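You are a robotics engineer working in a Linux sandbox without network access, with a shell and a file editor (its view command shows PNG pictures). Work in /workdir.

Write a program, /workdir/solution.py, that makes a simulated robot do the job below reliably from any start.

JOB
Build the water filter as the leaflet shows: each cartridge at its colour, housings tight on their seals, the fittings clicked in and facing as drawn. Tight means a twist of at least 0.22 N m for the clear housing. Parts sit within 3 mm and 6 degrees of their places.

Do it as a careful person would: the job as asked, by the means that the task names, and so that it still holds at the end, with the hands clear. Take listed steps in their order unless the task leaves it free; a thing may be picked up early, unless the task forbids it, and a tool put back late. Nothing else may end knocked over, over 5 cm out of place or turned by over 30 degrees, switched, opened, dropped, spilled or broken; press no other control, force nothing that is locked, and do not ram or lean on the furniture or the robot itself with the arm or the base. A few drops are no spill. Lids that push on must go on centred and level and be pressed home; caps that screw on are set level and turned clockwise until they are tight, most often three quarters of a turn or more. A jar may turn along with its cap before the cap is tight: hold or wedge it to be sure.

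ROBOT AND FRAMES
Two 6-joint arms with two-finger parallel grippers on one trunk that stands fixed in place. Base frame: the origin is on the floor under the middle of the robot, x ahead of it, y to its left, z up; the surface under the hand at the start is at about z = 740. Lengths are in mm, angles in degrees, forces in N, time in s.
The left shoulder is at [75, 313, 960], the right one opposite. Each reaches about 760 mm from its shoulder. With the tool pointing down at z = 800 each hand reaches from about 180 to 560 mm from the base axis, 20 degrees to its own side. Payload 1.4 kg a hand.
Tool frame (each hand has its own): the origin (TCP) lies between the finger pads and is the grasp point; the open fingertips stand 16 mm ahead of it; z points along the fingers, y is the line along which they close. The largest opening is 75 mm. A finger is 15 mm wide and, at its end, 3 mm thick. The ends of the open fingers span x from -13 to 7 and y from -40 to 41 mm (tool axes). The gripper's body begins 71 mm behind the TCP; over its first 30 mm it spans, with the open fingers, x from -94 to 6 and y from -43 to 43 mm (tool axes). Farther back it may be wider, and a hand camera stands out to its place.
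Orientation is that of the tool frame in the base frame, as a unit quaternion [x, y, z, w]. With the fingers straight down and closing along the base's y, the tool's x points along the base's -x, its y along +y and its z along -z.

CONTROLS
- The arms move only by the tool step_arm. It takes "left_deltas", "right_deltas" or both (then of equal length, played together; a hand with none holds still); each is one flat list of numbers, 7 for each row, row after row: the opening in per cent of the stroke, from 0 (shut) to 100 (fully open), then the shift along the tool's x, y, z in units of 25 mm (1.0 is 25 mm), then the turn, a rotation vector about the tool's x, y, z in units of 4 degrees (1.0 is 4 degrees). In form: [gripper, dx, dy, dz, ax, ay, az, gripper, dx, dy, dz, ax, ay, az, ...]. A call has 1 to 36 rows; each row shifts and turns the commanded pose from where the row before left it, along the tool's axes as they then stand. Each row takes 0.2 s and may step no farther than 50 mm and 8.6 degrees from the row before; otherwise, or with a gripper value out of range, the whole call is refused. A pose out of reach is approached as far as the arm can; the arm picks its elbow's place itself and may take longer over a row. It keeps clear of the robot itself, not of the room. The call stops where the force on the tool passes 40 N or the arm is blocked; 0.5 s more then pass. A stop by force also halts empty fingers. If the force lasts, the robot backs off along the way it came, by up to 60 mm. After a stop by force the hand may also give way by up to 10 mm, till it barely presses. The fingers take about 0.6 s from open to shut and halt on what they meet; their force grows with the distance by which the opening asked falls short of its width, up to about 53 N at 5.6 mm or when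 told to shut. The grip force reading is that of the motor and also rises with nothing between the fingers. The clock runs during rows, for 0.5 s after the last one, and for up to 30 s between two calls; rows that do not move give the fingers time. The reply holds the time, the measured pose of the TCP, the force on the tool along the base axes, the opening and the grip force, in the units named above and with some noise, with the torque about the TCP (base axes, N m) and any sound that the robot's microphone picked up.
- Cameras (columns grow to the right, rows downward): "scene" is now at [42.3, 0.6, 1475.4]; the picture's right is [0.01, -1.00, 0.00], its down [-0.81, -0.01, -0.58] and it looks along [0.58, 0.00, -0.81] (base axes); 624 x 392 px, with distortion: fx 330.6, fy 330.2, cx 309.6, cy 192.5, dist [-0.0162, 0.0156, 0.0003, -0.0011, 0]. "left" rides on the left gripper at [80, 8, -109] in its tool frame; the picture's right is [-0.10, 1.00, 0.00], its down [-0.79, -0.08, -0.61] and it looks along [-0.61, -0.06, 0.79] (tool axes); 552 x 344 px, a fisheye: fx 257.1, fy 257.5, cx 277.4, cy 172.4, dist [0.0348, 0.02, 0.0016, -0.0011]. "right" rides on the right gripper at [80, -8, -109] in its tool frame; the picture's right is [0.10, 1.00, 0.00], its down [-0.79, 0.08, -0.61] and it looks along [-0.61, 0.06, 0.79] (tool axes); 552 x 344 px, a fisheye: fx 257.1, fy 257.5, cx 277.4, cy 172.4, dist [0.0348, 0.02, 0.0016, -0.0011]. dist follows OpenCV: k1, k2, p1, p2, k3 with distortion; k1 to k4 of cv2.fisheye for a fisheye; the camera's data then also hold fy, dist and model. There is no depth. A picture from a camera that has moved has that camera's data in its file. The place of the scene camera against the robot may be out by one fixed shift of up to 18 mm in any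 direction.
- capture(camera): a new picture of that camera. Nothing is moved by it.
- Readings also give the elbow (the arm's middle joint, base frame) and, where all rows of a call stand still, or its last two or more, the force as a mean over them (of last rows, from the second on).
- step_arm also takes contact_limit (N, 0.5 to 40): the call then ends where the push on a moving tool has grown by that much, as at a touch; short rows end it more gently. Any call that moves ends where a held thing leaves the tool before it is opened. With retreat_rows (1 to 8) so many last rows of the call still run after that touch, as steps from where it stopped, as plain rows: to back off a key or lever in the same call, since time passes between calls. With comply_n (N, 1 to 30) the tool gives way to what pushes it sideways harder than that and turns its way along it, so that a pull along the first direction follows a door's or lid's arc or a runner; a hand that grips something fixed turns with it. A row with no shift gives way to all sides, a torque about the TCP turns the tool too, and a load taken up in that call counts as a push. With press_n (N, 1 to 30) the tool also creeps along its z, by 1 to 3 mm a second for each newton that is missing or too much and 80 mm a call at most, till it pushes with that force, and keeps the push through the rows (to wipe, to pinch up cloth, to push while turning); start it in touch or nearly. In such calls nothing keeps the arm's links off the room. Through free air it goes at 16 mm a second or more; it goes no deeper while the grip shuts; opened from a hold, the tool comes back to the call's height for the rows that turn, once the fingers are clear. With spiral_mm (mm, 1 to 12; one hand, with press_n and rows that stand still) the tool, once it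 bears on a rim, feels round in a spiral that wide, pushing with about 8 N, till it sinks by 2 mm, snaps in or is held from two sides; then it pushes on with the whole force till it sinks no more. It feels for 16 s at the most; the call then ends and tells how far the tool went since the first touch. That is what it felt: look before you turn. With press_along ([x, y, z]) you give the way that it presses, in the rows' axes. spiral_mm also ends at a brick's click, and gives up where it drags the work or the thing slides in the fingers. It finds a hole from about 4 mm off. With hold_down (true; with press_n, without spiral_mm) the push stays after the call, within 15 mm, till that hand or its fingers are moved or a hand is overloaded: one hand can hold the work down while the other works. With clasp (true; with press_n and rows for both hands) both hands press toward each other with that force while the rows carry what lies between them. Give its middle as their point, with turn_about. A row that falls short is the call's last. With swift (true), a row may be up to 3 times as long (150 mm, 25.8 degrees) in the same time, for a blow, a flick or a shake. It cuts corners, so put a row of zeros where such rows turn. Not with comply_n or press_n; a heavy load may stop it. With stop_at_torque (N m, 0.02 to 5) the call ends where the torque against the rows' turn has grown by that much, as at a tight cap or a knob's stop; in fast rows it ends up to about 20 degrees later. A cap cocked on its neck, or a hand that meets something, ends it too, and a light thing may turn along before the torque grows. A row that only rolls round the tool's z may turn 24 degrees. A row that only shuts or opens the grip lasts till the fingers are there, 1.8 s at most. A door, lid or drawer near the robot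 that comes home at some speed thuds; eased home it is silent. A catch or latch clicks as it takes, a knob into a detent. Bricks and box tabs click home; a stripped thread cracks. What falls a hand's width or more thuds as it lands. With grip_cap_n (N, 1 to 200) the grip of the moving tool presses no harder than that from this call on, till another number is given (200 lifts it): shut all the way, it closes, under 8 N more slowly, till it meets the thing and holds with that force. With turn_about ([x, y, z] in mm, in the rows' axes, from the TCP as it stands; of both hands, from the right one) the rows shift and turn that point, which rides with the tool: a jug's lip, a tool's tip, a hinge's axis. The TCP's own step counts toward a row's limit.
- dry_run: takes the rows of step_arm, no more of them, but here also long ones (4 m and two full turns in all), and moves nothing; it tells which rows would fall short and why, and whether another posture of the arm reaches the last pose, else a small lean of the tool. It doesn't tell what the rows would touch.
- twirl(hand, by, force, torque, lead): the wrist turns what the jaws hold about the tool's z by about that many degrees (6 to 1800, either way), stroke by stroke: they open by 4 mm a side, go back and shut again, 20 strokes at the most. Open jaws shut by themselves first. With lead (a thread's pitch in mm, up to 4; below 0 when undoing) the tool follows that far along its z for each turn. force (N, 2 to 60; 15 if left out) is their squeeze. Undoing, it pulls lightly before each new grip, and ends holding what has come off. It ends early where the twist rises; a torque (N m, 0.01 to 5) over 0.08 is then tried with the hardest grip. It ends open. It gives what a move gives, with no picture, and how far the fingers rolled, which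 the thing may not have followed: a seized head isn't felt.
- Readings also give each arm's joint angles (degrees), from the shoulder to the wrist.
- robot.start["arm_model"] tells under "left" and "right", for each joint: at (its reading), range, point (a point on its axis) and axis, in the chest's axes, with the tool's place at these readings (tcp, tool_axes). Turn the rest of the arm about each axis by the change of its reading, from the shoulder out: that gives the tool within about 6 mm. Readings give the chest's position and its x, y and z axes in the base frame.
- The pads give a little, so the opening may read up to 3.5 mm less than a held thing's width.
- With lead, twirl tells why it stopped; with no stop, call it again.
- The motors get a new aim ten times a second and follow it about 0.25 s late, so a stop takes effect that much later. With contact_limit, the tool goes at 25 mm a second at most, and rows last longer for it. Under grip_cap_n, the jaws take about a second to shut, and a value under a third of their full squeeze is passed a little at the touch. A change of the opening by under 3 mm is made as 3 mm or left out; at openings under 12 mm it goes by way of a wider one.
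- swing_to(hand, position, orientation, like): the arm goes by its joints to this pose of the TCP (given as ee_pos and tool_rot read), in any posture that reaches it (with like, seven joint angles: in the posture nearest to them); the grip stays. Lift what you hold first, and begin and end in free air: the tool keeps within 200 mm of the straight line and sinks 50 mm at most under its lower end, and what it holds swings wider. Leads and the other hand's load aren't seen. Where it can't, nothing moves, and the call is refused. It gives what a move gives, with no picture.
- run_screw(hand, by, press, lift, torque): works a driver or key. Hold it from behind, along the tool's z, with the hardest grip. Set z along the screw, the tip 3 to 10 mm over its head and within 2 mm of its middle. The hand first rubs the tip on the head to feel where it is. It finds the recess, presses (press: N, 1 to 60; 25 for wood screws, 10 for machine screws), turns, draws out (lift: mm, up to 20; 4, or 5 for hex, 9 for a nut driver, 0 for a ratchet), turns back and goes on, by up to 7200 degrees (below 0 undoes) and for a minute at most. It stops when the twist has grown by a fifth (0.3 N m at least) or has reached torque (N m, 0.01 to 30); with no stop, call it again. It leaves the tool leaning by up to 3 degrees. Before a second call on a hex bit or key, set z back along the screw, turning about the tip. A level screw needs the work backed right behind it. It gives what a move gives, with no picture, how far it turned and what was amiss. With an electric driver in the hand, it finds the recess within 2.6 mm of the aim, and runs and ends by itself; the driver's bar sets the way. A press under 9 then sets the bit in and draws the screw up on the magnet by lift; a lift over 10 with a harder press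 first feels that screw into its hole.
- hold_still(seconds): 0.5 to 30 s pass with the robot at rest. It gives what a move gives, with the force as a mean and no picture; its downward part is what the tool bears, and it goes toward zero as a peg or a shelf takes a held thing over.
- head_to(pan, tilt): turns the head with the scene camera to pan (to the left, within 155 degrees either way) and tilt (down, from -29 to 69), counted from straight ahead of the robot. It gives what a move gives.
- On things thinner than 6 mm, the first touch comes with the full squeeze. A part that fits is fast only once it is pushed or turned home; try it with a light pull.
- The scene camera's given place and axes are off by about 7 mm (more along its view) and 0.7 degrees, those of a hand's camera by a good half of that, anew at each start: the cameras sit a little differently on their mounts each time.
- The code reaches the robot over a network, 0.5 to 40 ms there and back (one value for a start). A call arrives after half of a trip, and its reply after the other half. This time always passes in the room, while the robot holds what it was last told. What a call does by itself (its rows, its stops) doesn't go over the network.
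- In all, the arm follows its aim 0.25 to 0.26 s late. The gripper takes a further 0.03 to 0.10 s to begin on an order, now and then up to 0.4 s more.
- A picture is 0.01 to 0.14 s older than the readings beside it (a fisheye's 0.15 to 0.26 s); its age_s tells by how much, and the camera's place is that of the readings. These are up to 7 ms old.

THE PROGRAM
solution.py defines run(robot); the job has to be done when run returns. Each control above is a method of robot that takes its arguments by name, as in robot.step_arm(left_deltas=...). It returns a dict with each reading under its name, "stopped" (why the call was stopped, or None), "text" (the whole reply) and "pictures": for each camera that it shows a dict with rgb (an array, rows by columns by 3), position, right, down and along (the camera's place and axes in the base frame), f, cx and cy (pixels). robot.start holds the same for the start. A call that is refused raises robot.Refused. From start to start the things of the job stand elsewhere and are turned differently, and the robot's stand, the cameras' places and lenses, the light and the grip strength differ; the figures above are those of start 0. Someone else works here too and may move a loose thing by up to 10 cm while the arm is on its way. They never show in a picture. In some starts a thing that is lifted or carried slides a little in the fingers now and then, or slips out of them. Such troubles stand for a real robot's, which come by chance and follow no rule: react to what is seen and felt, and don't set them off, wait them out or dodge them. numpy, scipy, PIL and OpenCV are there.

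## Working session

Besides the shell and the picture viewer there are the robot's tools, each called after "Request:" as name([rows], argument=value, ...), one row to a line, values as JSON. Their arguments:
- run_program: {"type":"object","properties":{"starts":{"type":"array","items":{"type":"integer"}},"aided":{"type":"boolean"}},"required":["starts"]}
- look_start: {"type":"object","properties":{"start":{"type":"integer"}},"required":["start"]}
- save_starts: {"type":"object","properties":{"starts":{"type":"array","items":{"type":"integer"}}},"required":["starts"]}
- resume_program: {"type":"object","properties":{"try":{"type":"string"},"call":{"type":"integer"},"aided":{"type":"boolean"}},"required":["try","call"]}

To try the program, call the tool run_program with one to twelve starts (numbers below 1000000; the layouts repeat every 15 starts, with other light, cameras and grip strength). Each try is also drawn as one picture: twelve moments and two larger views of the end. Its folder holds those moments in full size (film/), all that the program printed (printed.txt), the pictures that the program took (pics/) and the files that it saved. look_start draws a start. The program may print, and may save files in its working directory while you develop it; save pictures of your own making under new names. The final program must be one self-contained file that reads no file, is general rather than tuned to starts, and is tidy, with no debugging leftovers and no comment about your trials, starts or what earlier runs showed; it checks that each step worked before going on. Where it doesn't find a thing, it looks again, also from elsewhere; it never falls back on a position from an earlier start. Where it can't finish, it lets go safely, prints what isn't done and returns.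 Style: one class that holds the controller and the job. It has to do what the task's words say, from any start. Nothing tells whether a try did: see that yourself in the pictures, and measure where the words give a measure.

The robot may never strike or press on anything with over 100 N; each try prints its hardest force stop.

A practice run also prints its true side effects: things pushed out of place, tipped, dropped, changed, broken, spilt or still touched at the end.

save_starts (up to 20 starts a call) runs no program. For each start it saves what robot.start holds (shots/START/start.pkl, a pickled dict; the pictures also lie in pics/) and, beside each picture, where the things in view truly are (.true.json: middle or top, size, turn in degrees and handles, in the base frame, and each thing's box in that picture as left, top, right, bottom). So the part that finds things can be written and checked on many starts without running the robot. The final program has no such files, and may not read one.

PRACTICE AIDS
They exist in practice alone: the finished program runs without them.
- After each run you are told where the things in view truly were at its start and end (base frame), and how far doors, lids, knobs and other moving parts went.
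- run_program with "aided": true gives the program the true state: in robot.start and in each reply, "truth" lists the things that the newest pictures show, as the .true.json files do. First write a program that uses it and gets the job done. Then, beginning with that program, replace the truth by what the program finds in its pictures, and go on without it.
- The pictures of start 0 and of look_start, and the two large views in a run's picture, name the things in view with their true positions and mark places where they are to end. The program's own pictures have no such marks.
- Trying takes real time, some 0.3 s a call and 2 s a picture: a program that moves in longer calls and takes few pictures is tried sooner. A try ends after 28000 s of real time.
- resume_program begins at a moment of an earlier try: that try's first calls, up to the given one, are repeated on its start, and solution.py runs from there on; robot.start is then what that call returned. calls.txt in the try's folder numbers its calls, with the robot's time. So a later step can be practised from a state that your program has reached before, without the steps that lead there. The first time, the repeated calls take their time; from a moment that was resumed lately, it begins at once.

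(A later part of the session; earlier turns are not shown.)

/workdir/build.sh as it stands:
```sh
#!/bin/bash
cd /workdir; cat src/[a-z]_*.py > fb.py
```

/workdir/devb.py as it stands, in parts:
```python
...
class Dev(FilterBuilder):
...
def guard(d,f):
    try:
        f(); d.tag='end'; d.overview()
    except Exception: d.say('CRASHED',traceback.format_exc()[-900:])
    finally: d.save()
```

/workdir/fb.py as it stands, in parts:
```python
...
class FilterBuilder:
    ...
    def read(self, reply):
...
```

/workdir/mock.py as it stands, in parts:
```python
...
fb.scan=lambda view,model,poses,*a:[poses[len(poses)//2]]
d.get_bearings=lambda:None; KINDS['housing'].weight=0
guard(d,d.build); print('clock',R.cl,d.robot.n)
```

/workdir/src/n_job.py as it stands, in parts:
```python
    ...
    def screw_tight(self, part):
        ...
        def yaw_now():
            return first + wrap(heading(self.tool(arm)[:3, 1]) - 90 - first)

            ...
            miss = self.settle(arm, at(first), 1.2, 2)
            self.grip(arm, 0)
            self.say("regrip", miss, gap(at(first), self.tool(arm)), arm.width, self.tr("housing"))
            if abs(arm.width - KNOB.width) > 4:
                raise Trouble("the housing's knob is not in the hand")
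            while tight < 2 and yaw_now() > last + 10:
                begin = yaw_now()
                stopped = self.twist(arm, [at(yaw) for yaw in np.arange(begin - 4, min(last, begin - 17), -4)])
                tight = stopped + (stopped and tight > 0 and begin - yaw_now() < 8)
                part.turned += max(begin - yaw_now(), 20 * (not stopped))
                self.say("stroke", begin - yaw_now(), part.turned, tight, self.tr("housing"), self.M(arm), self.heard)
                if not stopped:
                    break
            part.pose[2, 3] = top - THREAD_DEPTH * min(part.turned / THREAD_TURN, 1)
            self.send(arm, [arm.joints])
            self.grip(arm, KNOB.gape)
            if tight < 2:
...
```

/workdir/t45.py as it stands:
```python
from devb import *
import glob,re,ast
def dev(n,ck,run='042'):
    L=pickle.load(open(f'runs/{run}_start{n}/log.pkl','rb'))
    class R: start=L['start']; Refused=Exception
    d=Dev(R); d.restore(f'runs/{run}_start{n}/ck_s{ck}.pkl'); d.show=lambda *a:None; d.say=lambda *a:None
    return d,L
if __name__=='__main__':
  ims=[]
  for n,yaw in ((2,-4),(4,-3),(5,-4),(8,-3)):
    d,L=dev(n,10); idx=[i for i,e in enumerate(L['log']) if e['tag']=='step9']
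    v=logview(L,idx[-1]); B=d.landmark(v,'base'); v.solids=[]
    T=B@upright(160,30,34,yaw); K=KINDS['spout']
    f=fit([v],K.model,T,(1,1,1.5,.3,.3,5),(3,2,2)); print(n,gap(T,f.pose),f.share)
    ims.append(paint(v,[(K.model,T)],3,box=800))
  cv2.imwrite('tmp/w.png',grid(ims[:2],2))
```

```bash
cd /workdir && python - <<'E'
p='src/n_job.py'; s=open(p).read()
s=s.replace("tight = stopped + (stopped and tight > 0 and begin - yaw_now() < 8)","tight = 0 if not stopped else 2 if tight and begin - yaw_now() < 8 else 1"); open(p,'w').write(s)
E
./build.sh; sed -i "s/^d.get_bearings=lambda:None;/d.get_bearings=lambda:None; d.colour_of=lambda *a:'cartridge';/" mock.py;  (python mock.py 2 > tmp/a.txt 2>&1 & python mock.py 0 1 .06 > tmp/b.txt 2>&1; wait); cut -c1-150 tmp/a.txt; cut -c1-150 tmp/b.txt
```

```text
DONE seal [([-205.2, -202.4, 22.0], 0, 16)] 
DONE seal [([-205.2, -202.4, 22.0], 0, 16)] 
DONE seal [([-205.2, -202.4, 22.0], 0, 16)] 
DONE orange cartridge [] 
DONE black cartridge [] 
DONE white cartridge [] 
strokes left 30 28.228862303799982 -71.77113769620001
DONE housing [] 
strokes right 51 86.44169992203737 -13.55830007796262
DONE housing [] 
strokes right 30 80.15122719249263 -19.848772807507366
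DONE housing [] 
DONE spout [] snap
DONE elbow [] snapsnap
DONE wheel [] snap
DONE gauge [] snap
clock 880.0000000000008 704
TROUBLE blocked
DONE seal [] 
DONE seal [] 
DONE seal [] 
TROUBLE the base is not where it was
DONE orange cartridge [] 
TROUBLE the black cartridge is not where it was
DONE black cartridge [] 
TROUBLE the base is not where it was
DONE white cartridge [] 
strokes left 30 29.196608410965602 -70.80339158903439
DONE housing [] 
TROUBLE the right board is not where it was
TROUBLE the housing is not where it was
TROUBLE the base is not where it was
TROUBLE the base is not where it was
strokes right 51 87.8444827018188 -12.155517298181188
DONE housing [] 
strokes right 44 79.7175983455 -20.282401654500013
DONE housing [] 
DONE spout [] snapsnap
DONE elbow [] snapsnap
TROUBLE the base is not where it was
DONE wheel [] snap
DONE gauge [] snap
clock 1044.900000000002 889
```

```bash
cd /workdir && cat > solution.py <<'E'
import sys; sys.path.insert(0,'/workdir')
from devb import *
def run(robot):
    d=Dev(robot); guard(d,d.build)
E
cp solution.py tmp/batch2.py; rm -rf tmp/src_044; cp -r src tmp/src_044
```

```text
(no output)
```

Request:
run_program(starts=[15,21,7,26,13,14,16,17,20,23,25,18], aided=true)

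```text
start 15: the program ran to its end; ended at 1207 s after 890 calls; force stops 0; side effects: none; picture: runs/044_start15/film.png
truly, at the start (base frame, mm): filter base middle [506.0, 53.0, 770.0], turned -78.0 degrees; red seal middle [373.0, 484.0, 762.0], turned -91.0 degrees; sediment cartridge middle [555.0, 396.0, 802.0], turned -91.0 degrees; red seal middle [371.0, 400.0, 762.0], turned -91.0 degrees; carbon cartridge middle [553.0, 312.0, 802.0], turned -91.0 degrees; red seal middle [369.0, 316.0, 762.0], turned -91.0 degrees; mineral cartridge middle [557.0, 480.0, 802.0], turned -91.0 degrees; clear housing middle [531.0, -212.0, 819.0], turned -94.0 degrees; clear housing middle [526.0, -296.0, 819.0], turned -94.0 degrees; clear housing middle [521.0, -380.0, 819.0], turned -94.0 degrees; inlet elbow middle [464.0, 457.0, 776.0], turned -91.0 degrees; pressure gauge middle [462.0, 348.0, 787.0], turned -91.0 degrees; swan-neck spout middle [408.0, -258.0, 827.0], turned -94.0 degrees; tap wheel middle [402.0, -359.0, 764.0], turned -94.0 degrees; cartridge board middle [463.0, 398.0, 754.0], turned -91.0 degrees; housing board middle [466.0, -293.0, 754.0], turned -94.0 degrees
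truly, at the end (base frame, mm): filter base middle [505.0, 53.0, 770.0], turned -77.0 degrees; red seal middle [485.0, 136.0, 774.0], turned -142.0 degrees; sediment cartridge middle [487.0, 136.0, 836.0], turned -122.0 degrees; red seal middle [505.0, 53.0, 774.0], turned -137.0 degrees; carbon cartridge middle [505.0, 53.0, 836.0], turned -121.0 degrees; red seal middle [524.0, -30.0, 774.0], turned -129.0 degrees; mineral cartridge middle [524.0, -30.0, 836.0], turned -138.0 degrees; clear housing middle [486.0, 136.0, 843.0], turned -42.0 degrees; clear housing middle [505.0, 53.0, 843.0], turned -22.0 degrees; clear housing middle [524.0, -30.0, 843.0], turned -63.0 degrees; inlet elbow middle [497.0, 224.0, 796.0], turned -78.0 degrees; pressure gauge middle [442.0, 203.0, 807.0], turned -77.0 degrees; swan-neck spout middle [575.0, -122.0, 848.0], turned -78.0 degrees; tap wheel middle [513.0, -109.0, 799.0], turned -69.0 degrees; cartridge board middle [463.0, 398.0, 754.0], turned -91.0 degrees; housing board middle [466.0, -293.0, 754.0], turned -94.0 degrees

start 21: the program ran to its end; ended at 1227 s after 892 calls; force stops 0; side effects: none; picture: runs/044_start21/film.png
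truly, at the start (base frame, mm): filter base middle [513.0, 3.0, 770.0], turned -88.0 degrees; red seal middle [336.0, 416.0, 762.0], turned -89.0 degrees; sediment cartridge middle [521.0, 334.0, 802.0], turned -89.0 degrees; red seal middle [337.0, 332.0, 762.0], turned -89.0 degrees; carbon cartridge middle [521.0, 250.0, 802.0], turned -89.0 degrees; red seal middle [337.0, 248.0, 762.0], turned -89.0 degrees; mineral cartridge middle [520.0, 418.0, 802.0], turned -89.0 degrees; clear housing middle [518.0, -253.0, 819.0], turned -92.0 degrees; clear housing middle [515.0, -337.0, 819.0], turned -92.0 degrees; clear housing middle [512.0, -421.0, 819.0], turned -92.0 degrees; inlet elbow middle [428.0, 391.0, 776.0], turned -89.0 degrees; pressure gauge middle [429.0, 283.0, 787.0], turned -89.0 degrees; swan-neck spout middle [396.0, -301.0, 827.0], turned -92.0 degrees; tap wheel middle [393.0, -402.0, 764.0], turned -92.0 degrees; cartridge board middle [429.0, 333.0, 754.0], turned -89.0 degrees; housing board middle [455.0, -335.0, 754.0], turned -92.0 degrees
truly, at the end (base frame, mm): filter base middle [512.0, 3.0, 770.0], turned -88.0 degrees; red seal middle [509.0, 88.0, 774.0], turned -145.0 degrees; sediment cartridge middle [509.0, 87.0, 836.0], turned -118.0 degrees; red seal middle [513.0, 3.0, 774.0], turned -154.0 degrees; carbon cartridge middle [513.0, 3.0, 836.0], turned -115.0 degrees; red seal middle [516.0, -82.0, 774.0], turned -85.0 degrees; mineral cartridge middle [516.0, -82.0, 836.0], turned -146.0 degrees; clear housing middle [509.0, 88.0, 843.0], turned -56.0 degrees; clear housing middle [512.0, 3.0, 843.0], turned -39.0 degrees; clear housing middle [516.0, -82.0, 843.0], turned -60.0 degrees; inlet elbow middle [535.0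, 172.0, 796.0], turned -88.0 degrees; pressure gauge middle [477.0, 161.0, 807.0], turned -88.0 degrees; swan-neck spout middle [551.0, -182.0, 848.0], turned -87.0 degrees; tap wheel middle [491.0, -158.0, 799.0], turned -58.0 degrees; cartridge board middle [429.0, 333.0, 754.0], turned -89.0 degrees; housing board middle [455.0, -335.0, 754.0], turned -92.0 degrees

start 7: the program ran to its end; ended at 1257 s after 919 calls; force stops 0; side effects: none; picture: runs/044_start7/film.png
truly, at the start (base frame, mm): filter base middle [513.0, 5.0, 770.0], turned -84.0 degrees; red seal middle [355.0, 423.0, 762.0], turned -87.0 degrees; sediment cartridge middle [543.0, 349.0, 802.0], turned -87.0 degrees; red seal middle [360.0, 340.0, 762.0], turned -87.0 degrees; carbon cartridge middle [548.0, 265.0, 802.0], turned -87.0 degrees; red seal middle [364.0, 256.0, 762.0], turned -87.0 degrees; mineral cartridge middle [539.0, 433.0, 802.0], turned -87.0 degrees; clear housing middle [535.0, -257.0, 819.0], turned -92.0 degrees; clear housing middle [532.0, -341.0, 819.0], turned -92.0 degrees; clear housing middle [529.0, -425.0, 819.0], turned -92.0 degrees; inlet elbow middle [448.0, 403.0, 776.0], turned -87.0 degrees; pressure gauge middle [454.0, 294.0, 787.0], turned -87.0 degrees; swan-neck spout middle [413.0, -306.0, 827.0], turned -92.0 degrees; tap wheel middle [409.0, -407.0, 764.0], turned -92.0 degrees; housing board middle [472.0, -339.0, 754.0], turned -92.0 degrees; cartridge board middle [451.0, 344.0, 754.0], turned -87.0 degrees
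truly, at the end (base frame, mm): filter base middle [513.0, 5.0, 770.0], turned -85.0 degrees; red seal middle [505.0, 89.0, 774.0], turned -134.0 degrees; sediment cartridge middle [505.0, 89.0, 836.0], turned -118.0 degrees; red seal middle [514.0, 5.0, 774.0], turned -129.0 degrees; carbon cartridge middle [514.0, 5.0, 836.0], turned -115.0 degrees; red seal middle [522.0, -80.0, 774.0], turned -111.0 degrees; mineral cartridge middle [522.0, -80.0, 836.0], turned -142.0 degrees; clear housing middle [505.0, 89.0, 843.0], turned -71.0 degrees; clear housing middle [513.0, 5.0, 843.0], turned -37.0 degrees; clear housing middle [521.0, -80.0, 843.0], turned -59.0 degrees; inlet elbow middle [528.0, 175.0, 796.0], turned -86.0 degrees; pressure gauge middle [471.0, 161.0, 807.0], turned -84.0 degrees; swan-neck spout middle [561.0, -178.0, 848.0], turned -83.0 degrees; tap wheel middle [501.0, -157.0, 799.0], turned -57.0 degrees; cartridge board middle [452.0, 344.0, 754.0], turned -87.0 degrees; housing board middle [472.0, -339.0, 754.0], turned -92.0 degrees

start 26: the program ran to its end; ended at 1285 s after 951 calls; force stops 0; side effects: none; picture: runs/044_start26/film.png
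truly, at the start (base frame, mm): filter base middle [506.0, -2.0, 770.0], turned -85.0 degrees; red seal middle [347.0, 444.0, 762.0], turned -95.0 degrees; sediment cartridge middle [523.0, 345.0, 802.0], turned -95.0 degrees; red seal middle [340.0, 360.0, 762.0], turned -95.0 degrees; carbon cartridge middle [516.0, 261.0, 802.0], turned -95.0 degrees; red seal middle [333.0, 277.0, 762.0], turned -95.0 degrees; mineral cartridge middle [530.0, 429.0, 802.0], turned -95.0 degrees; clear housing middle [506.0, -259.0, 819.0], turned -85.0 degrees; clear housing middle [513.0, -342.0, 819.0], turned -85.0 degrees; clear housing middle [520.0, -426.0, 819.0], turned -85.0 degrees; inlet elbow middle [436.0, 411.0, 776.0], turned -95.0 degrees; pressure gauge middle [427.0, 303.0, 787.0], turned -95.0 degrees; swan-neck spout middle [391.0, -321.0, 827.0], turned -85.0 degrees; tap wheel middle [399.0, -422.0, 764.0], turned -85.0 degrees; housing board middle [453.0, -347.0, 754.0], turned -85.0 degrees; cartridge board middle [431.0, 353.0, 754.0], turned -95.0 degrees
truly, at the end (base frame, mm): filter base middle [506.0, -3.0, 770.0], turned -85.0 degrees; red seal middle [499.0, 81.0, 774.0], turned -151.0 degrees; sediment cartridge middle [499.0, 82.0, 836.0], turned -128.0 degrees; red seal middle [506.0, -3.0, 774.0], turned -144.0 degrees; carbon cartridge middle [506.0, -3.0, 836.0], turned -125.0 degrees; red seal middle [513.0, -88.0, 774.0], turned -92.0 degrees; mineral cartridge middle [513.0, -87.0, 836.0], turned -151.0 degrees; clear housing middle [499.0, 82.0, 843.0], turned -25.0 degrees; clear housing middle [506.0, -3.0, 843.0], turned -39.0 degrees; clear housing middle [513.0, -87.0, 843.0], turned -59.0 degrees; inlet elbow middle [522.0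, 168.0, 796.0], turned -86.0 degrees; pressure gauge middle [465.0, 155.0, 807.0], turned -85.0 degrees; swan-neck spout middle [552.0, -185.0, 848.0], turned -85.0 degrees; tap wheel middle [491.0, -164.0, 799.0], turned -51.0 degrees; cartridge board middle [431.0, 353.0, 754.0], turned -95.0 degrees; housing board middle [453.0, -347.0, 754.0], turned -85.0 degrees

start 13: the program ran to its end; ended at 549 s after 465 calls; force stops 0; side effects: none; picture: runs/044_start13/film.png
truly, at the start (base frame, mm): filter base middle [492.0, 52.0, 770.0], turned -86.0 degrees; red seal middle [345.0, 480.0, 762.0], turned -84.0 degrees; sediment cartridge middle [537.0, 414.0, 802.0], turned -84.0 degrees; red seal middle [354.0, 396.0, 762.0], turned -84.0 degrees; carbon cartridge middle [545.0, 331.0, 802.0], turned -84.0 degrees; red seal middle [362.0, 313.0, 762.0], turned -84.0 degrees; mineral cartridge middle [528.0, 498.0, 802.0], turned -84.0 degrees; clear housing middle [532.0, -215.0, 819.0], turned -89.0 degrees; clear housing middle [532.0, -299.0, 819.0], turned -89.0 degrees; clear housing middle [533.0, -383.0, 819.0], turned -89.0 degrees; inlet elbow middle [439.0, 464.0, 776.0], turned -84.0 degrees; pressure gauge middle [450.0, 356.0, 787.0], turned -84.0 degrees; swan-neck spout middle [412.0, -269.0, 827.0], turned -90.0 degrees; tap wheel middle [413.0, -370.0, 764.0], turned -89.0 degrees; cartridge board middle [445.0, 405.0, 754.0], turned -84.0 degrees; housing board middle [472.0, -299.0, 754.0], turned -89.0 degrees
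truly, at the end (base frame, mm): filter base middle [492.0, 52.0, 770.0], turned -86.0 degrees; red seal middle [486.0, 136.0, 774.0], turned -141.0 degrees; sediment cartridge middle [537.0, 414.0, 802.0], turned -84.0 degrees; red seal middle [493.0, 52.0, 774.0], turned -133.0 degrees; carbon cartridge middle [545.0, 331.0, 802.0], turned -84.0 degrees; red seal middle [499.0, -34.0, 774.0], turned -124.0 degrees; mineral cartridge middle [476.0, 554.0, 766.0], turned -172.0 degrees; clear housing middle [532.0, -215.0, 819.0], turned -89.0 degrees; clear housing middle [532.0, -299.0, 819.0], turned -89.0 degrees; clear housing middle [533.0, -383.0, 819.0], turned -89.0 degrees; inlet elbow middle [439.0, 464.0, 776.0], turned -84.0 degrees; pressure gauge middle [450.0, 356.0, 787.0], turned -84.0 degrees; swan-neck spout middle [412.0, -269.0, 827.0], turned -90.0 degrees; tap wheel middle [413.0, -370.0, 764.0], turned -89.0 degrees; cartridge board middle [445.0, 405.0, 754.0], turned -84.0 degrees; housing board middle [472.0, -299.0, 754.0], turned -89.0 degrees
Stopped because the orange cartridge is not to be found standing anywhere. Not done: orange cartridge, black cartridge, white cartridge, housing, housing, housing, spout, elbow, wheel, gauge.

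start 14: the program ran to its end; ended at 1256 s after 917 calls; force stops 0; side effects: none; picture: runs/044_start14/film.png
truly, at the start (base frame, mm): filter base middle [519.0, 27.0, 770.0], turned -91.0 degrees; red seal middle [373.0, 439.0, 762.0], turned -90.0 degrees; sediment cartridge middle [557.0, 355.0, 802.0], turned -90.0 degrees; red seal middle [373.0, 355.0, 762.0], turned -90.0 degrees; carbon cartridge middle [557.0, 271.0, 802.0], turned -90.0 degrees; red seal middle [373.0, 271.0, 762.0], turned -90.0 degrees; mineral cartridge middle [557.0, 439.0, 802.0], turned -90.0 degrees; clear housing middle [520.0, -266.0, 819.0], turned -91.0 degrees; clear housing middle [519.0, -350.0, 819.0], turned -91.0 degrees; clear housing middle [518.0, -434.0, 819.0], turned -91.0 degrees; inlet elbow middle [465.0, 413.0, 776.0], turned -90.0 degrees; pressure gauge middle [465.0, 305.0, 787.0], turned -90.0 degrees; swan-neck spout middle [399.0, -318.0, 827.0], turned -91.0 degrees; tap wheel middle [398.0, -419.0, 764.0], turned -91.0 degrees; cartridge board middle [465.0, 355.0, 754.0], turned -90.0 degrees; housing board middle [459.0, -349.0, 754.0], turned -91.0 degrees
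truly, at the end (base frame, mm): filter base middle [519.0, 26.0, 770.0], turned -91.0 degrees; red seal middle [522.0, 112.0, 774.0], turned -136.0 degrees; sediment cartridge middle [522.0, 111.0, 836.0], turned -118.0 degrees; red seal middle [519.0, 27.0, 774.0], turned -131.0 degrees; carbon cartridge middle [519.0, 26.0, 836.0], turned -117.0 degrees; red seal middle [517.0, -58.0, 774.0], turned -122.0 degrees; mineral cartridge middle [517.0, -58.0, 836.0], turned -143.0 degrees; clear housing middle [522.0, 111.0, 843.0], turned -14.0 degrees; clear housing middle [519.0, 26.0, 843.0], turned -33.0 degrees; clear housing middle [517.0, -59.0, 843.0], turned -60.0 degrees; inlet elbow middle [554.0, 194.0, 796.0], turned -92.0 degrees; pressure gauge middle [495.0, 187.0, 807.0], turned -92.0 degrees; swan-neck spout middle [545.0, -160.0, 848.0], turned -90.0 degrees; tap wheel middle [487.0, -133.0, 799.0], turned -60.0 degrees; cartridge board middle [465.0, 355.0, 754.0], turned -90.0 degrees; housing board middle [459.0, -349.0, 754.0], turned -91.0 degrees

start 16: the program ran to its end; ended at 1224 s after 903 calls; force stops 0; side effects: none; picture: runs/044_start16/film.png
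truly, at the start (base frame, mm): filter base middle [501.0, 21.0, 770.0], turned -88.0 degrees; red seal middle [378.0, 435.0, 762.0], turned -89.0 degrees; sediment cartridge middle [564.0, 355.0, 802.0], turned -89.0 degrees; red seal middle [380.0, 351.0, 762.0], turned -89.0 degrees; carbon cartridge middle [566.0, 271.0, 802.0], turned -89.0 degrees; red seal middle [382.0, 267.0, 762.0], turned -89.0 degrees; mineral cartridge middle [562.0, 439.0, 802.0], turned -89.0 degrees; clear housing middle [516.0, -258.0, 819.0], turned -83.0 degrees; clear housing middle [526.0, -341.0, 819.0], turned -83.0 degrees; clear housing middle [536.0, -425.0, 819.0], turned -83.0 degrees; inlet elbow middle [471.0, 411.0, 776.0], turned -89.0 degrees; pressure gauge middle [473.0, 303.0, 787.0], turned -89.0 degrees; swan-neck spout middle [403.0, -325.0, 827.0], turned -83.0 degrees; tap wheel middle [416.0, -426.0, 764.0], turned -83.0 degrees; housing board middle [466.0, -349.0, 754.0], turned -83.0 degrees; cartridge board middle [472.0, 353.0, 754.0], turned -89.0 degrees
truly, at the end (base frame, mm): filter base middle [501.0, 21.0, 770.0], turned -88.0 degrees; red seal middle [499.0, 105.0, 774.0], turned -136.0 degrees; sediment cartridge middle [499.0, 106.0, 836.0], turned -119.0 degrees; red seal middle [501.0, 21.0, 774.0], turned -133.0 degrees; carbon cartridge middle [501.0, 22.0, 836.0], turned -117.0 degrees; red seal middle [504.0, -64.0, 774.0], turned -120.0 degrees; mineral cartridge middle [504.0, -64.0, 836.0], turned -146.0 degrees; clear housing middle [499.0, 106.0, 843.0], turned -35.0 degrees; clear housing middle [501.0, 21.0, 843.0], turned -3.0 degrees; clear housing middle [504.0, -64.0, 843.0], turned -56.0 degrees; inlet elbow middle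 [526.0, 190.0, 796.0], turned -89.0 degrees; pressure gauge middle [469.0, 180.0, 807.0], turned -88.0 degrees; swan-neck spout middle [537.0, -164.0, 848.0], turned -87.0 degrees; tap wheel middle [478.0, -140.0, 799.0], turned -50.0 degrees; cartridge board middle [472.0, 353.0, 754.0], turned -89.0 degrees; housing board middle [466.0, -349.0, 754.0], turned -83.0 degrees

start 17: the program ran to its end; ended at 1203 s after 890 calls; force stops 0; side effects: none; picture: runs/044_start17/film.png
truly, at the start (base frame, mm): filter base middle [511.0, 18.0, 770.0], turned -106.0 degrees; red seal middle [373.0, 439.0, 762.0], turned -90.0 degrees; sediment cartridge middle [557.0, 355.0, 802.0], turned -90.0 degrees; red seal middle [373.0, 355.0, 762.0], turned -90.0 degrees; carbon cartridge middle [557.0, 271.0, 802.0], turned -90.0 degrees; red seal middle [373.0, 271.0, 762.0], turned -90.0 degrees; mineral cartridge middle [557.0, 439.0, 802.0], turned -90.0 degrees; clear housing middle [510.0, -244.0, 819.0], turned -90.0 degrees; clear housing middle [510.0, -328.0, 819.0], turned -90.0 degrees; clear housing middle [511.0, -412.0, 819.0], turned -90.0 degrees; inlet elbow middle [465.0, 413.0, 776.0], turned -90.0 degrees; pressure gauge middle [465.0, 305.0, 787.0], turned -90.0 degrees; swan-neck spout middle [390.0, -298.0, 827.0], turned -90.0 degrees; tap wheel middle [391.0, -399.0, 764.0], turned -90.0 degrees; cartridge board middle [465.0, 355.0, 754.0], turned -90.0 degrees; housing board middle [450.0, -329.0, 754.0], turned -90.0 degrees
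truly, at the end (base frame, mm): filter base middle [510.0, 18.0, 770.0], turned -105.0 degrees; red seal middle [533.0, 99.0, 774.0], turned -139.0 degrees; sediment cartridge middle [533.0, 100.0, 836.0], turned -120.0 degrees; red seal middle [510.0, 17.0, 774.0], turned -133.0 degrees; carbon cartridge middle [511.0, 18.0, 836.0], turned -119.0 degrees; red seal middle [488.0, -65.0, 774.0], turned -125.0 degrees; mineral cartridge middle [488.0, -64.0, 836.0], turned -148.0 degrees; clear housing middle [533.0, 100.0, 843.0], turned -24.0 degrees; clear housing middle [510.0, 18.0, 843.0], turned -18.0 degrees; clear housing middle [488.0, -64.0, 843.0], turned -55.0 degrees; inlet elbow middle [584.0, 172.0, 796.0], turned -106.0 degrees; pressure gauge middle [526.0, 180.0, 807.0], turned -105.0 degrees; swan-neck spout middle [490.0, -170.0, 848.0], turned -105.0 degrees; tap wheel middle [441.0, -129.0, 799.0], turned -73.0 degrees; cartridge board middle [465.0, 355.0, 754.0], turned -90.0 degrees; housing board middle [450.0, -329.0, 754.0], turned -90.0 degrees

start 20: the program ran to its end; ended at 1282 s after 948 calls; force stops 0; side effects: none; picture: runs/044_start20/film.png
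truly, at the start (base frame, mm): filter base middle [526.0, 1.0, 770.0], turned -88.0 degrees; red seal middle [365.0, 425.0, 762.0], turned -93.0 degrees; sediment cartridge middle [544.0, 332.0, 802.0], turned -93.0 degrees; red seal middle [361.0, 341.0, 762.0], turned -93.0 degrees; carbon cartridge middle [541.0, 248.0, 802.0], turned -93.0 degrees; red seal middle [357.0, 257.0, 762.0], turned -93.0 degrees; mineral cartridge middle [548.0, 416.0, 802.0], turned -93.0 degrees; clear housing middle [530.0, -250.0, 819.0], turned -92.0 degrees; clear housing middle [527.0, -334.0, 819.0], turned -92.0 degrees; clear housing middle [524.0, -418.0, 819.0], turned -92.0 degrees; inlet elbow middle [455.0, 395.0, 776.0], turned -93.0 degrees; pressure gauge middle [450.0, 287.0, 787.0], turned -93.0 degrees; swan-neck spout middle [408.0, -298.0, 827.0], turned -92.0 degrees; tap wheel middle [405.0, -399.0, 764.0], turned -92.0 degrees; cartridge board middle [453.0, 337.0, 754.0], turned -93.0 degrees; housing board middle [467.0, -332.0, 754.0], turned -92.0 degrees
truly, at the end (base frame, mm): filter base middle [526.0, 1.0, 770.0], turned -88.0 degrees; red seal middle [523.0, 85.0, 774.0], turned -141.0 degrees; sediment cartridge middle [523.0, 86.0, 836.0], turned -122.0 degrees; red seal middle [526.0, 0.0, 774.0], turned -134.0 degrees; carbon cartridge middle [526.0, 0.0, 836.0], turned -119.0 degrees; red seal middle [529.0, -85.0, 774.0], turned -99.0 degrees; mineral cartridge middle [529.0, -84.0, 836.0], turned -147.0 degrees; clear housing middle [523.0, 86.0, 843.0], turned -56.0 degrees; clear housing middle [526.0, 1.0, 843.0], turned -40.0 degrees; clear housing middle [529.0, -84.0, 843.0], turned -60.0 degrees; inlet elbow middle [550.0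, 170.0, 796.0], turned -89.0 degrees; pressure gauge middle [492.0, 160.0, 807.0], turned -88.0 degrees; swan-neck spout middle [562.0, -184.0, 848.0], turned -87.0 degrees; tap wheel middle [503.0, -160.0, 799.0], turned -58.0 degrees; cartridge board middle [452.0, 337.0, 754.0], turned -93.0 degrees; housing board middle [467.0, -332.0, 754.0], turned -92.0 degrees

start 23: the program ran to its end; ended at 1219 s after 889 calls; force stops 0; side effects: none; picture: runs/044_start23/film.png
truly, at the start (base frame, mm): filter base middle [477.0, 24.0, 770.0], turned -94.0 degrees; red seal middle [373.0, 439.0, 762.0], turned -90.0 degrees; sediment cartridge middle [557.0, 355.0, 802.0], turned -90.0 degrees; red seal middle [373.0, 355.0, 762.0], turned -90.0 degrees; carbon cartridge middle [557.0, 271.0, 802.0], turned -90.0 degrees; red seal middle [373.0, 271.0, 762.0], turned -90.0 degrees; mineral cartridge middle [557.0, 439.0, 802.0], turned -90.0 degrees; clear housing middle [507.0, -241.0, 819.0], turned -94.0 degrees; clear housing middle [502.0, -325.0, 819.0], turned -94.0 degrees; clear housing middle [496.0, -409.0, 819.0], turned -94.0 degrees; inlet elbow middle [465.0, 413.0, 776.0], turned -90.0 degrees; pressure gauge middle [465.0, 305.0, 787.0], turned -90.0 degrees; swan-neck spout middle [384.0, -286.0, 827.0], turned -94.0 degrees; tap wheel middle [377.0, -387.0, 764.0], turned -94.0 degrees; housing board middle [442.0, -321.0, 754.0], turned -94.0 degrees; cartridge board middle [465.0, 355.0, 754.0], turned -90.0 degrees
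truly, at the end (base frame, mm): filter base middle [477.0, 24.0, 770.0], turned -94.0 degrees; red seal middle [483.0, 108.0, 774.0], turned -139.0 degrees; sediment cartridge middle [482.0, 108.0, 836.0], turned -120.0 degrees; red seal middle [477.0, 23.0, 774.0], turned -134.0 degrees; carbon cartridge middle [477.0, 24.0, 836.0], turned -119.0 degrees; red seal middle [471.0, -61.0, 774.0], turned -124.0 degrees; mineral cartridge middle [471.0, -61.0, 836.0], turned -147.0 degrees; clear housing middle [482.0, 109.0, 843.0], turned -25.0 degrees; clear housing middle [477.0, 24.0, 843.0], turned -6.0 degrees; clear housing middle [471.0, -61.0, 843.0], turned -57.0 degrees; inlet elbow middle [517.0, 190.0, 796.0], turned -94.0 degrees; pressure gauge middle [459.0, 185.0, 807.0], turned -94.0 degrees; swan-neck spout middle [495.0, -164.0, 848.0], turned -93.0 degrees; tap wheel middle [439.0, -134.0, 799.0], turned -79.0 degrees; housing board middle [442.0, -321.0, 754.0], turned -94.0 degrees; cartridge board middle [465.0, 355.0, 754.0], turned -90.0 degrees

start 25: the program ran to its end; ended at 1216 s after 893 calls; force stops 0; side effects: none; picture: runs/044_start25/film.png
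truly, at the start (base frame, mm): filter base middle [486.0, 23.0, 770.0], turned -96.0 degrees; red seal middle [373.0, 439.0, 762.0], turned -90.0 degrees; sediment cartridge middle [557.0, 355.0, 802.0], turned -90.0 degrees; red seal middle [373.0, 355.0, 762.0], turned -90.0 degrees; carbon cartridge middle [557.0, 271.0, 802.0], turned -90.0 degrees; red seal middle [373.0, 271.0, 762.0], turned -90.0 degrees; mineral cartridge middle [557.0, 439.0, 802.0], turned -90.0 degrees; clear housing middle [517.0, -248.0, 819.0], turned -96.0 degrees; clear housing middle [509.0, -331.0, 819.0], turned -96.0 degrees; clear housing middle [500.0, -415.0, 819.0], turned -96.0 degrees; inlet elbow middle [465.0, 413.0, 776.0], turned -90.0 degrees; pressure gauge middle [465.0, 305.0, 787.0], turned -90.0 degrees; swan-neck spout middle [392.0, -289.0, 827.0], turned -96.0 degrees; tap wheel middle [382.0, -389.0, 764.0], turned -96.0 degrees; housing board middle [449.0, -325.0, 754.0], turned -96.0 degrees; cartridge board middle [465.0, 355.0, 754.0], turned -90.0 degrees
truly, at the end (base frame, mm): filter base middle [486.0, 23.0, 770.0], turned -96.0 degrees; red seal middle [496.0, 107.0, 774.0], turned -142.0 degrees; sediment cartridge middle [496.0, 107.0, 836.0], turned -121.0 degrees; red seal middle [486.0, 23.0, 774.0], turned -134.0 degrees; carbon cartridge middle [486.0, 23.0, 836.0], turned -120.0 degrees; red seal middle [477.0, -62.0, 774.0], turned -125.0 degrees; mineral cartridge middle [477.0, -61.0, 836.0], turned -149.0 degrees; clear housing middle [495.0, 107.0, 843.0], turned -34.0 degrees; clear housing middle [486.0, 23.0, 843.0], turned -6.0 degrees; clear housing middle [477.0, -62.0, 843.0], turned -60.0 degrees; inlet elbow middle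 [535.0, 187.0, 796.0], turned -97.0 degrees; pressure gauge middle [476.0, 185.0, 807.0], turned -97.0 degrees; swan-neck spout middle [496.0, -165.0, 848.0], turned -96.0 degrees; tap wheel middle [441.0, -133.0, 799.0], turned -73.0 degrees; cartridge board middle [465.0, 355.0, 754.0], turned -90.0 degrees; housing board middle [449.0, -325.0, 754.0], turned -96.0 degrees

start 18: the program ran to its end; ended at 1174 s after 860 calls; force stops 0; side effects: none; picture: runs/044_start18/film.png
truly, at the start (base frame, mm): filter base middle [476.0, 0.0, 770.0], turned -95.0 degrees; red seal middle [352.0, 439.0, 762.0], turned -93.0 degrees; sediment cartridge middle [532.0, 346.0, 802.0], turned -93.0 degrees; red seal middle [348.0, 355.0, 762.0], turned -93.0 degrees; carbon cartridge middle [528.0, 262.0, 802.0], turned -93.0 degrees; red seal middle [344.0, 271.0, 762.0], turned -93.0 degrees; mineral cartridge middle [536.0, 430.0, 802.0], turned -93.0 degrees; clear housing middle [514.0, -261.0, 819.0], turned -94.0 degrees; clear housing middle [509.0, -344.0, 819.0], turned -94.0 degrees; clear housing middle [504.0, -428.0, 819.0], turned -94.0 degrees; inlet elbow middle [443.0, 409.0, 776.0], turned -93.0 degrees; pressure gauge middle [438.0, 300.0, 787.0], turned -93.0 degrees; swan-neck spout middle [391.0, -306.0, 827.0], turned -94.0 degrees; tap wheel middle [385.0, -407.0, 764.0], turned -94.0 degrees; cartridge board middle [440.0, 350.0, 754.0], turned -93.0 degrees; housing board middle [449.0, -341.0, 754.0], turned -94.0 degrees
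truly, at the end (base frame, mm): filter base middle [475.0, 0.0, 770.0], turned -95.0 degrees; red seal middle [483.0, 85.0, 774.0], turned -147.0 degrees; sediment cartridge middle [483.0, 84.0, 836.0], turned -125.0 degrees; red seal middle [476.0, -1.0, 774.0], turned -147.0 degrees; carbon cartridge middle [475.0, -1.0, 836.0], turned -125.0 degrees; red seal middle [468.0, -85.0, 774.0], turned -115.0 degrees; mineral cartridge middle [468.0, -85.0, 836.0], turned -151.0 degrees; clear housing middle [483.0, 85.0, 843.0], turned -34.0 degrees; clear housing middle [475.0, 0.0, 843.0], turned -12.0 degrees; clear housing middle [468.0, -85.0, 843.0], turned -59.0 degrees; inlet elbow middle [521.0, 165.0, 796.0], turned -97.0 degrees; pressure gauge middle [462.0, 162.0, 807.0], turned -95.0 degrees; swan-neck spout middle [488.0, -188.0, 848.0], turned -95.0 degrees; tap wheel middle [433.0, -157.0, 799.0], turned -71.0 degrees; cartridge board middle [440.0, 351.0, 754.0], turned -93.0 degrees; housing board middle [449.0, -341.0, 754.0], turned -94.0 degrees
```

```bash
cd /workdir; grep -h -E "TROUBLE|SLID|MOVED|slid|CRASH" runs/044_start*/out.txt /dev/null | wc -l; for n in 15 21 7 26 13 14 16 17 20 23 25 18; do echo == $n; grep -E "TROUBLE|SLID|MOVED|slid|CRASH|stroked" runs/044_start$n/out.txt | cut -c1-170; done
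```

```text
73
== 15
[540] MOVED? clear housing [486. 135. 850.] [486. 136. 844.] 0 3.0
[666] MOVED? clear housing [504.  52. 854.] [505.  53. 848.] 0 149.0
[868] MOVED? clear housing [523. -28. 854.] [523. -30. 848.] 0 111.0
[1026] SLID spout [-10.7   1.5  -5.2] 0 tool [ 576. -128.  878.] 64.0
[1027] SLID spout [ 8.6 -2.4  3.7] 0 tool [ 580. -124.  886.] 64.0
== 21
[492] MOVED? clear housing [509.  87. 854.] [508.  88. 848.] 0 115.0
[685] MOVED? clear housing [510.   3. 854.] [512.   3. 848.] 0 134.0
[885] MOVED? clear housing [514. -83. 854.] [516. -82. 848.] 0 112.0
[1035] SLID spout [-8.3 -0.1 -3.9] 0 tool [ 548. -187.  882.] 64.0
== 7
[245] stroked [([-88.0, 4.2, 48.0], 0, -51), ([-0.0, -0.0, 34.0], 0, -44), ([85.4, -0.9, 34.0], 0, -26)] [1.5 0.6 1.9]
[256] stroked [([-88.1, 3.2, 43.0], 20, -57), ([-0.0, -0.0, 34.0], 0, -44), ([85.4, -0.9, 34.0], 0, -26)] [-0.8 -0.3  1. ]
[270] MOVED? red seal [508.  93. 788.] [504.  89. 774.] 0 -134.0
[270] stroked [([-84.5, -0.2, 34.0], 0, -50), ([-0.0, -0.0, 34.0], 0, -44), ([85.4, -0.9, 34.0], 0, -26)] [-0.3 -0.2 -0.2]
[279] stroked [([-84.5, -0.2, 34.0], 0, -50), ([-0.0, -0.0, 34.0], 0, -44), ([85.4, -0.9, 34.0], 0, -26)] [-1.9  1.4  5.2]
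[315] slid 0.93 0.96
[570] MOVED? clear housing [503.  91. 851.] [505.  89. 845.] 0 164.0
[811] MOVED? clear housing [513.   5. 849.] [513.   5. 843.] 0 -35.0
[932] MOVED? clear housing [524. -79. 853.] [521. -80. 847.] 0 12.0
[1063] SLID spout [-7.2  1.4 -5. ] 0 tool [ 550. -191.  882.] 63.9
== 26
[573] MOVED? clear housing [498.  82. 849.] [499.  82. 843.] 0 -24.0
[676] MOVED? clear housing [505.  -2. 854.] [506.  -3. 848.] 0 133.0
[887] MOVED? clear housing [510. -86. 854.] [513. -87. 848.] 0 107.0
[977] TROUBLE the housing's knob is not in the hand
[1060] SLID spout [-6.9  2.3 -8.7] 0 tool [ 527. -193.  881.] 63.8
[1064] SLID spout [ 6.4 -2.4  5.3] 0 tool [ 530. -191.  887.] 63.8
[1115] SLID elbow [-7.9 -0.5 -3. ] 0 tool [501. 167. 807.] 33.8
[1136] MOVED? tap wheel [ 399. -422.  764.] [ 426. -429.  765.] 0 -88.0
[1137] MOVED? tap wheel [ 426. -429.  765.] [ 450. -435.  765.] 0 -90.0
[1137] TROUBLE the wheel is not where it was
[1200] SLID wheel [-6.5 -3.8 -3.1] 1 tool [ 467. -167.  810.] 32.3
== 13
[271] SLID orange cartridge [114.3  71.7 121.6] 98 tool [514. 493. 965.] 6.0
[271] MOVED? mineral cartridge [528. 498. 802.] [476. 554. 766.] 98 -172.0
[272] TROUBLE stopped in row 4 (left hand): the held thing left the tool; the commanded pose is now the measured one
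[326] TROUBLE the orange cartridge is not to be found standing anywhere
[379] TROUBLE the orange cartridge is not to be found standing anywhere
[431] TROUBLE the orange cartridge is not to be found standing anywhere
[484] TROUBLE the orange cartridge is not to be found standing anywhere
[536] TROUBLE the orange cartridge is not to be found standing anywhere
== 14
[126] slid 0.04 0.63
[495] MOVED? clear housing [519. 112. 853.] [521. 112. 847.] 0 61.0
[556] TROUBLE the housing's knob is not in the hand
[730] MOVED? clear housing [518.  26. 854.] [519.  27. 848.] 0 135.0
[863] slid 0.23 0.64
[926] MOVED? clear housing [517. -58. 854.] [517. -59. 848.] 0 114.0
[1076] SLID spout [-8.5  2.6 -3.5] 0 tool [ 552. -159.  881.] 64.1
== 16
[566] MOVED? clear housing [498. 106. 849.] [499. 106. 843.] 0 -34.0
[783] MOVED? clear housing [501.  21. 849.] [501.  21. 843.] 0 -3.0
[903] MOVED? clear housing [504. -63. 853.] [504. -64. 847.] 0 13.0
[1042] SLID spout [-7.7  2.1 -4.8] 0 tool [ 528. -171.  883.] 64.0
== 17
[497] MOVED? clear housing [532.  99. 853.] [532. 100. 847.] 0 48.0
[687] MOVED? clear housing [510.  19. 854.] [510.  18. 848.] 0 149.0
[894] MOVED? clear housing [488. -64. 853.] [488. -64. 847.] 0 13.0
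[1017] SLID spout [-6.4  4.  -3.5] 0 tool [ 483. -162.  884.] 64.0
[1072] SLID elbow [-6.8  2.6 -3.5] 1 tool [572. 187. 809.] 33.8
== 20
[208] SLID seal [16.7 -0.4 26. ] 0 tool [352. 427. 802.] 27.5
[209] TROUBLE stopped in row 8 (left hand): the held thing left the tool; the commanded pose is now the measured one
[255] SLID seal [-16.6   0.4 -24.5] 0 tool [350. 426. 773.] 27.5
[511] MOVED? clear housing [521.  84. 854.] [524.  86. 849.] 0 -146.0
[618] MOVED? clear housing [524.  86. 849.] [523.  86. 843.] 0 -56.0
[651] SLID housing [16.4  0.6 14.5] 0 tool [ 521. -329.  868.] 51.2
[652] slid 0.25 0.54
[762] MOVED? clear housing [524.   0. 852.] [526.   1. 846.] 0 -64.0
[1015] MOVED? clear housing [529. -84. 849.] [529. -84. 843.] 0 -61.0
[1088] SLID spout [-7.1  1.2 -3.7] 0 tool [ 554. -184.  884.] 64.0
[1150] SLID elbow [-8.4  0.3 -1.8] 1 tool [538. 173. 806.] 33.8
== 23
[568] MOVED? clear housing [482. 109. 849.] [482. 108. 843.] 0 -22.0
[678] MOVED? clear housing [477.  25. 854.] [477.  24. 848.] 0 173.0
[878] MOVED? clear housing [469. -61. 854.] [471. -61. 848.] 0 119.0
[1033] SLID spout [-6.4  3.2 -4.7] 0 tool [ 487. -177.  882.] 64.0
== 25
[530] MOVED? clear housing [496. 105. 851.] [495. 107. 845.] 0 -156.0
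[776] MOVED? clear housing [486.  23. 849.] [486.  23. 843.] 0 -4.0
[896] MOVED? clear housing [478. -60. 853.] [477. -61. 847.] 0 13.0
[1026] SLID spout [-5.4  6.  -6.2] 0 tool [ 492. -171.  880.] 63.9
== 18
[401] slid 0.34 0.48
[505] MOVED? clear housing [481.  82. 852.] [483.  85. 847.] 0 36.0
[711] MOVED? clear housing [474.   1. 852.] [476.   0. 846.] 0 -42.0
[906] MOVED? clear housing [466. -85. 851.] [468. -85. 845.] 0 -178.0
```

View /workdir/runs/044_start21/film.png

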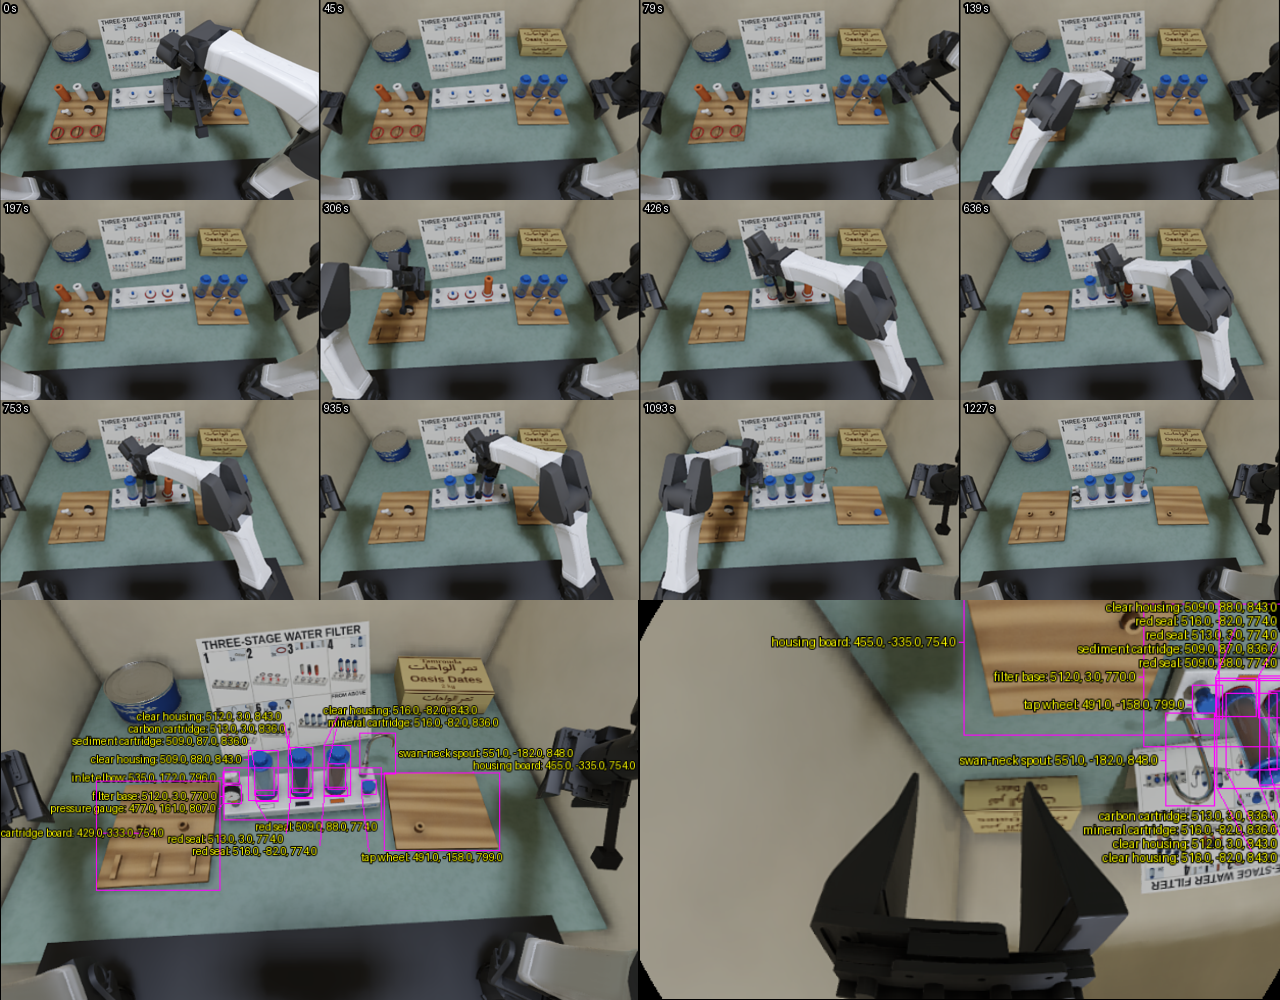

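```bash
cd /workdir && grep -B12 -A3 "held thing left" runs/044_start13/out.txt | cut -c1-200 | head -30; echo; grep -B4 -A14 "knob is not" runs/044_start26/out.txt | cut -c1-130 | grep -v TRUTH; grep -B2 "knob is not" runs/044_start14/out.txt | cut -c1-130; grep -A8 "SLID seal .16" runs/044_start20/out.txt | cut -c1-130
```

```text
[246] DONE seal [([-84.2, -0.1, 34.0], 0, -55), ([0.1, 1.0, 34.0], 0, -47), ([86.3, 1.0, 34.0], 0, -38)] 
[246] CHECKPOINT s3 calls 196
[252] landmark left 0.95 36 [ 0.55  1.3   0.38  0.08 -0.07  0.12]
[252] locate orange cartridge 0.96 [-1.19  0.43  1.49  0.17 -0.17 -0.  ]
[252] plan orange cartridge namespace(cost=np.float64(0.022913090320010304), pitch=40, pick=np.float64(23.205554162664367), put=np.float64(-38.07556752746279))
[258] landmark left 0.95 26 [-0.03  1.87  0.92  0.15 -0.08 -0.04]
[258] locate orange cartridge 0.92 [-0.01 -0.34  0.27 -0.01 -0.18 -0.  ]
[264] gripped 0.46 [-0.12  0.7   0.81  0.4  -0.01  0.2 ] 36.0 24.9
[268] in hand 0.93 54 [ 0.09 -0.54  0.36 -0.31 -0.27  0.01] 36.0
[271] HEARD thud
[271] SLID orange cartridge [114.3  71.7 121.6] 98 tool [514. 493. 965.] 6.0
[271] MOVED? mineral cartridge [528. 498. 802.] [476. 554. 766.] 98 -172.0
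[272] TROUBLE stopped in row 4 (left hand): the held thing left the tool; the commanded pose is now the measured one
[286] survey base 0.64 [-0.61  0.31  0.   -0.   -0.   -0.03]
[286] survey left 0.64 [ 0.29 -0.09  0.    0.   -0.   -0.34]
[286] survey right 0.69 [-0.05  0.12  0.   -0.   -0.    0.03]

[953] stroke 99.59 593.37 0 [([-85.3, 0.4, 103.0], 0, 60), ([0.0, 0.0, 103.0], 0, 46), ([84.3, -0.3, 105.0], 0, 159)] [-0.09 -0.01
[962] regrip 0.53 [-0.98 -0.25  0.65  0.31  0.12  0.35] 32.8 [([-85.3, 0.4, 103.0], 0, 60), ([0.0, 0.0, 103.0], 0, 46), ([84.3, -0
[968] stroke 98.82 692.19 0 [([-85.3, 0.4, 103.0], 0, 60), ([0.0, 0.0, 103.0], 0, 46), ([84.3, -0.3, 104.0], 0, 60)] [-0.16  0.16 
[977] regrip 0.67 [-1.12  0.04 -3.38 -0.45 -0.12  0.01] 50.9 [([-85.3, 0.4, 103.0], 0, 60), ([0.0, 0.0, 103.0], 0, 46), ([84.3, -0
[977] TROUBLE the housing's knob is not in the hand
[993] survey base 0.42 [-0.56  0.68  0.    0.   -0.    0.05]
[993] survey left 0.79 [ 0.2  -0.39 -0.    0.    0.    0.01]
[993] survey right 0.94 [-0.1  -0.36  0.   -0.   -0.    0.01]
[1001] landmark base 0.66 129 [-0.28  0.34  0.86  0.09 -0.04  0.32]
[1001] stands 0.47 142 [ 0.2   0.05 -4.83 -0.34  0.06  0.  ]
[1001] strokes right 30 75.81 -24.19
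[1006] landmark base 0.66 145 [ 0.39  0.36  0.66  0.   -0.17  0.1 ]
[1006] locate housing 0.45 [-0.87 -0.26  0.15 -0.24  0.37  0.  ]
[1015] regrip 1.0 [-0.3   0.39  1.27  1.25  0.74 -0.09] 32.6 [([-85.3, 0.4, 103.0], 0, 60), ([0.0, 0.0, 103.0], 0, 46), ([84.3, -0
[1019] stroke 33.55 725.74 1 [([-85.3, 0.4, 103.0], 0, 60), ([0.0, 0.0, 103.0], 0, 46), ([84.3, -0.3, 103.0], 0, 27)] [0.01 0.01 0
[1020] stroke 1.74 727.48 2 [([-85.3, 0.4, 103.0], 0, 60), ([0.0, 0.0, 103.0], 0, 46), ([84.3, -0.3, 103.0], 0, 26)] [-0.01  0.08 
[1024] landmark base 0.59 92 [ 0.69  1.07  1.09 -0.05 -0.16  0.19]
[1024] stands 0.57 134 [-0.6  -0.8   0.39 -0.47  0.38 -0.  ]
[548] stroke 98.96 593.16 0 [([-85.0, 0.5, 105.0], 0, -147)] [0.07 0.02 0.06] 
[556] regrip 0.64 [-0.99  0.68 -1.61  0.3   0.09  0.16] 51.1 [([-85.0, 0.5, 105.0], 0, -147)]
[556] TROUBLE the housing's knob is not in the hand
[208] SLID seal [16.7 -0.4 26. ] 0 tool [352. 427. 802.] 27.5
[209] TROUBLE stopped in row 8 (left hand): the held thing left the tool; the commanded pose is now the measured one
[225] survey base 0.77 [-0.23 -0.01 -0.    0.    0.    0.01]
[225] survey left 0.73 [ 0.   -0.15  0.    0.    0.    0.06]
[225] survey right 0.52 [ 0.07  0.15  0.    0.   -0.   -0.07]
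[225] TRUTH [('lter base', [526, 1, 770], 0, -88.0), ('red seal', [363, 424, 762], 0, -93.0), ('cartridge', [544, 332, 802], 0, -9
[236] found seal 0.91 160 [-0.31 -0.53  2.39  0.07 -0.18  0.  ]
[240] landmark left 0.91 99 [ 1.39  0.23 -1.22  0.13  0.03  0.09]
[240] locate seal 0.91 [ 0.5   0.01 -0.22  0.02 -0.01  0.  ]
```

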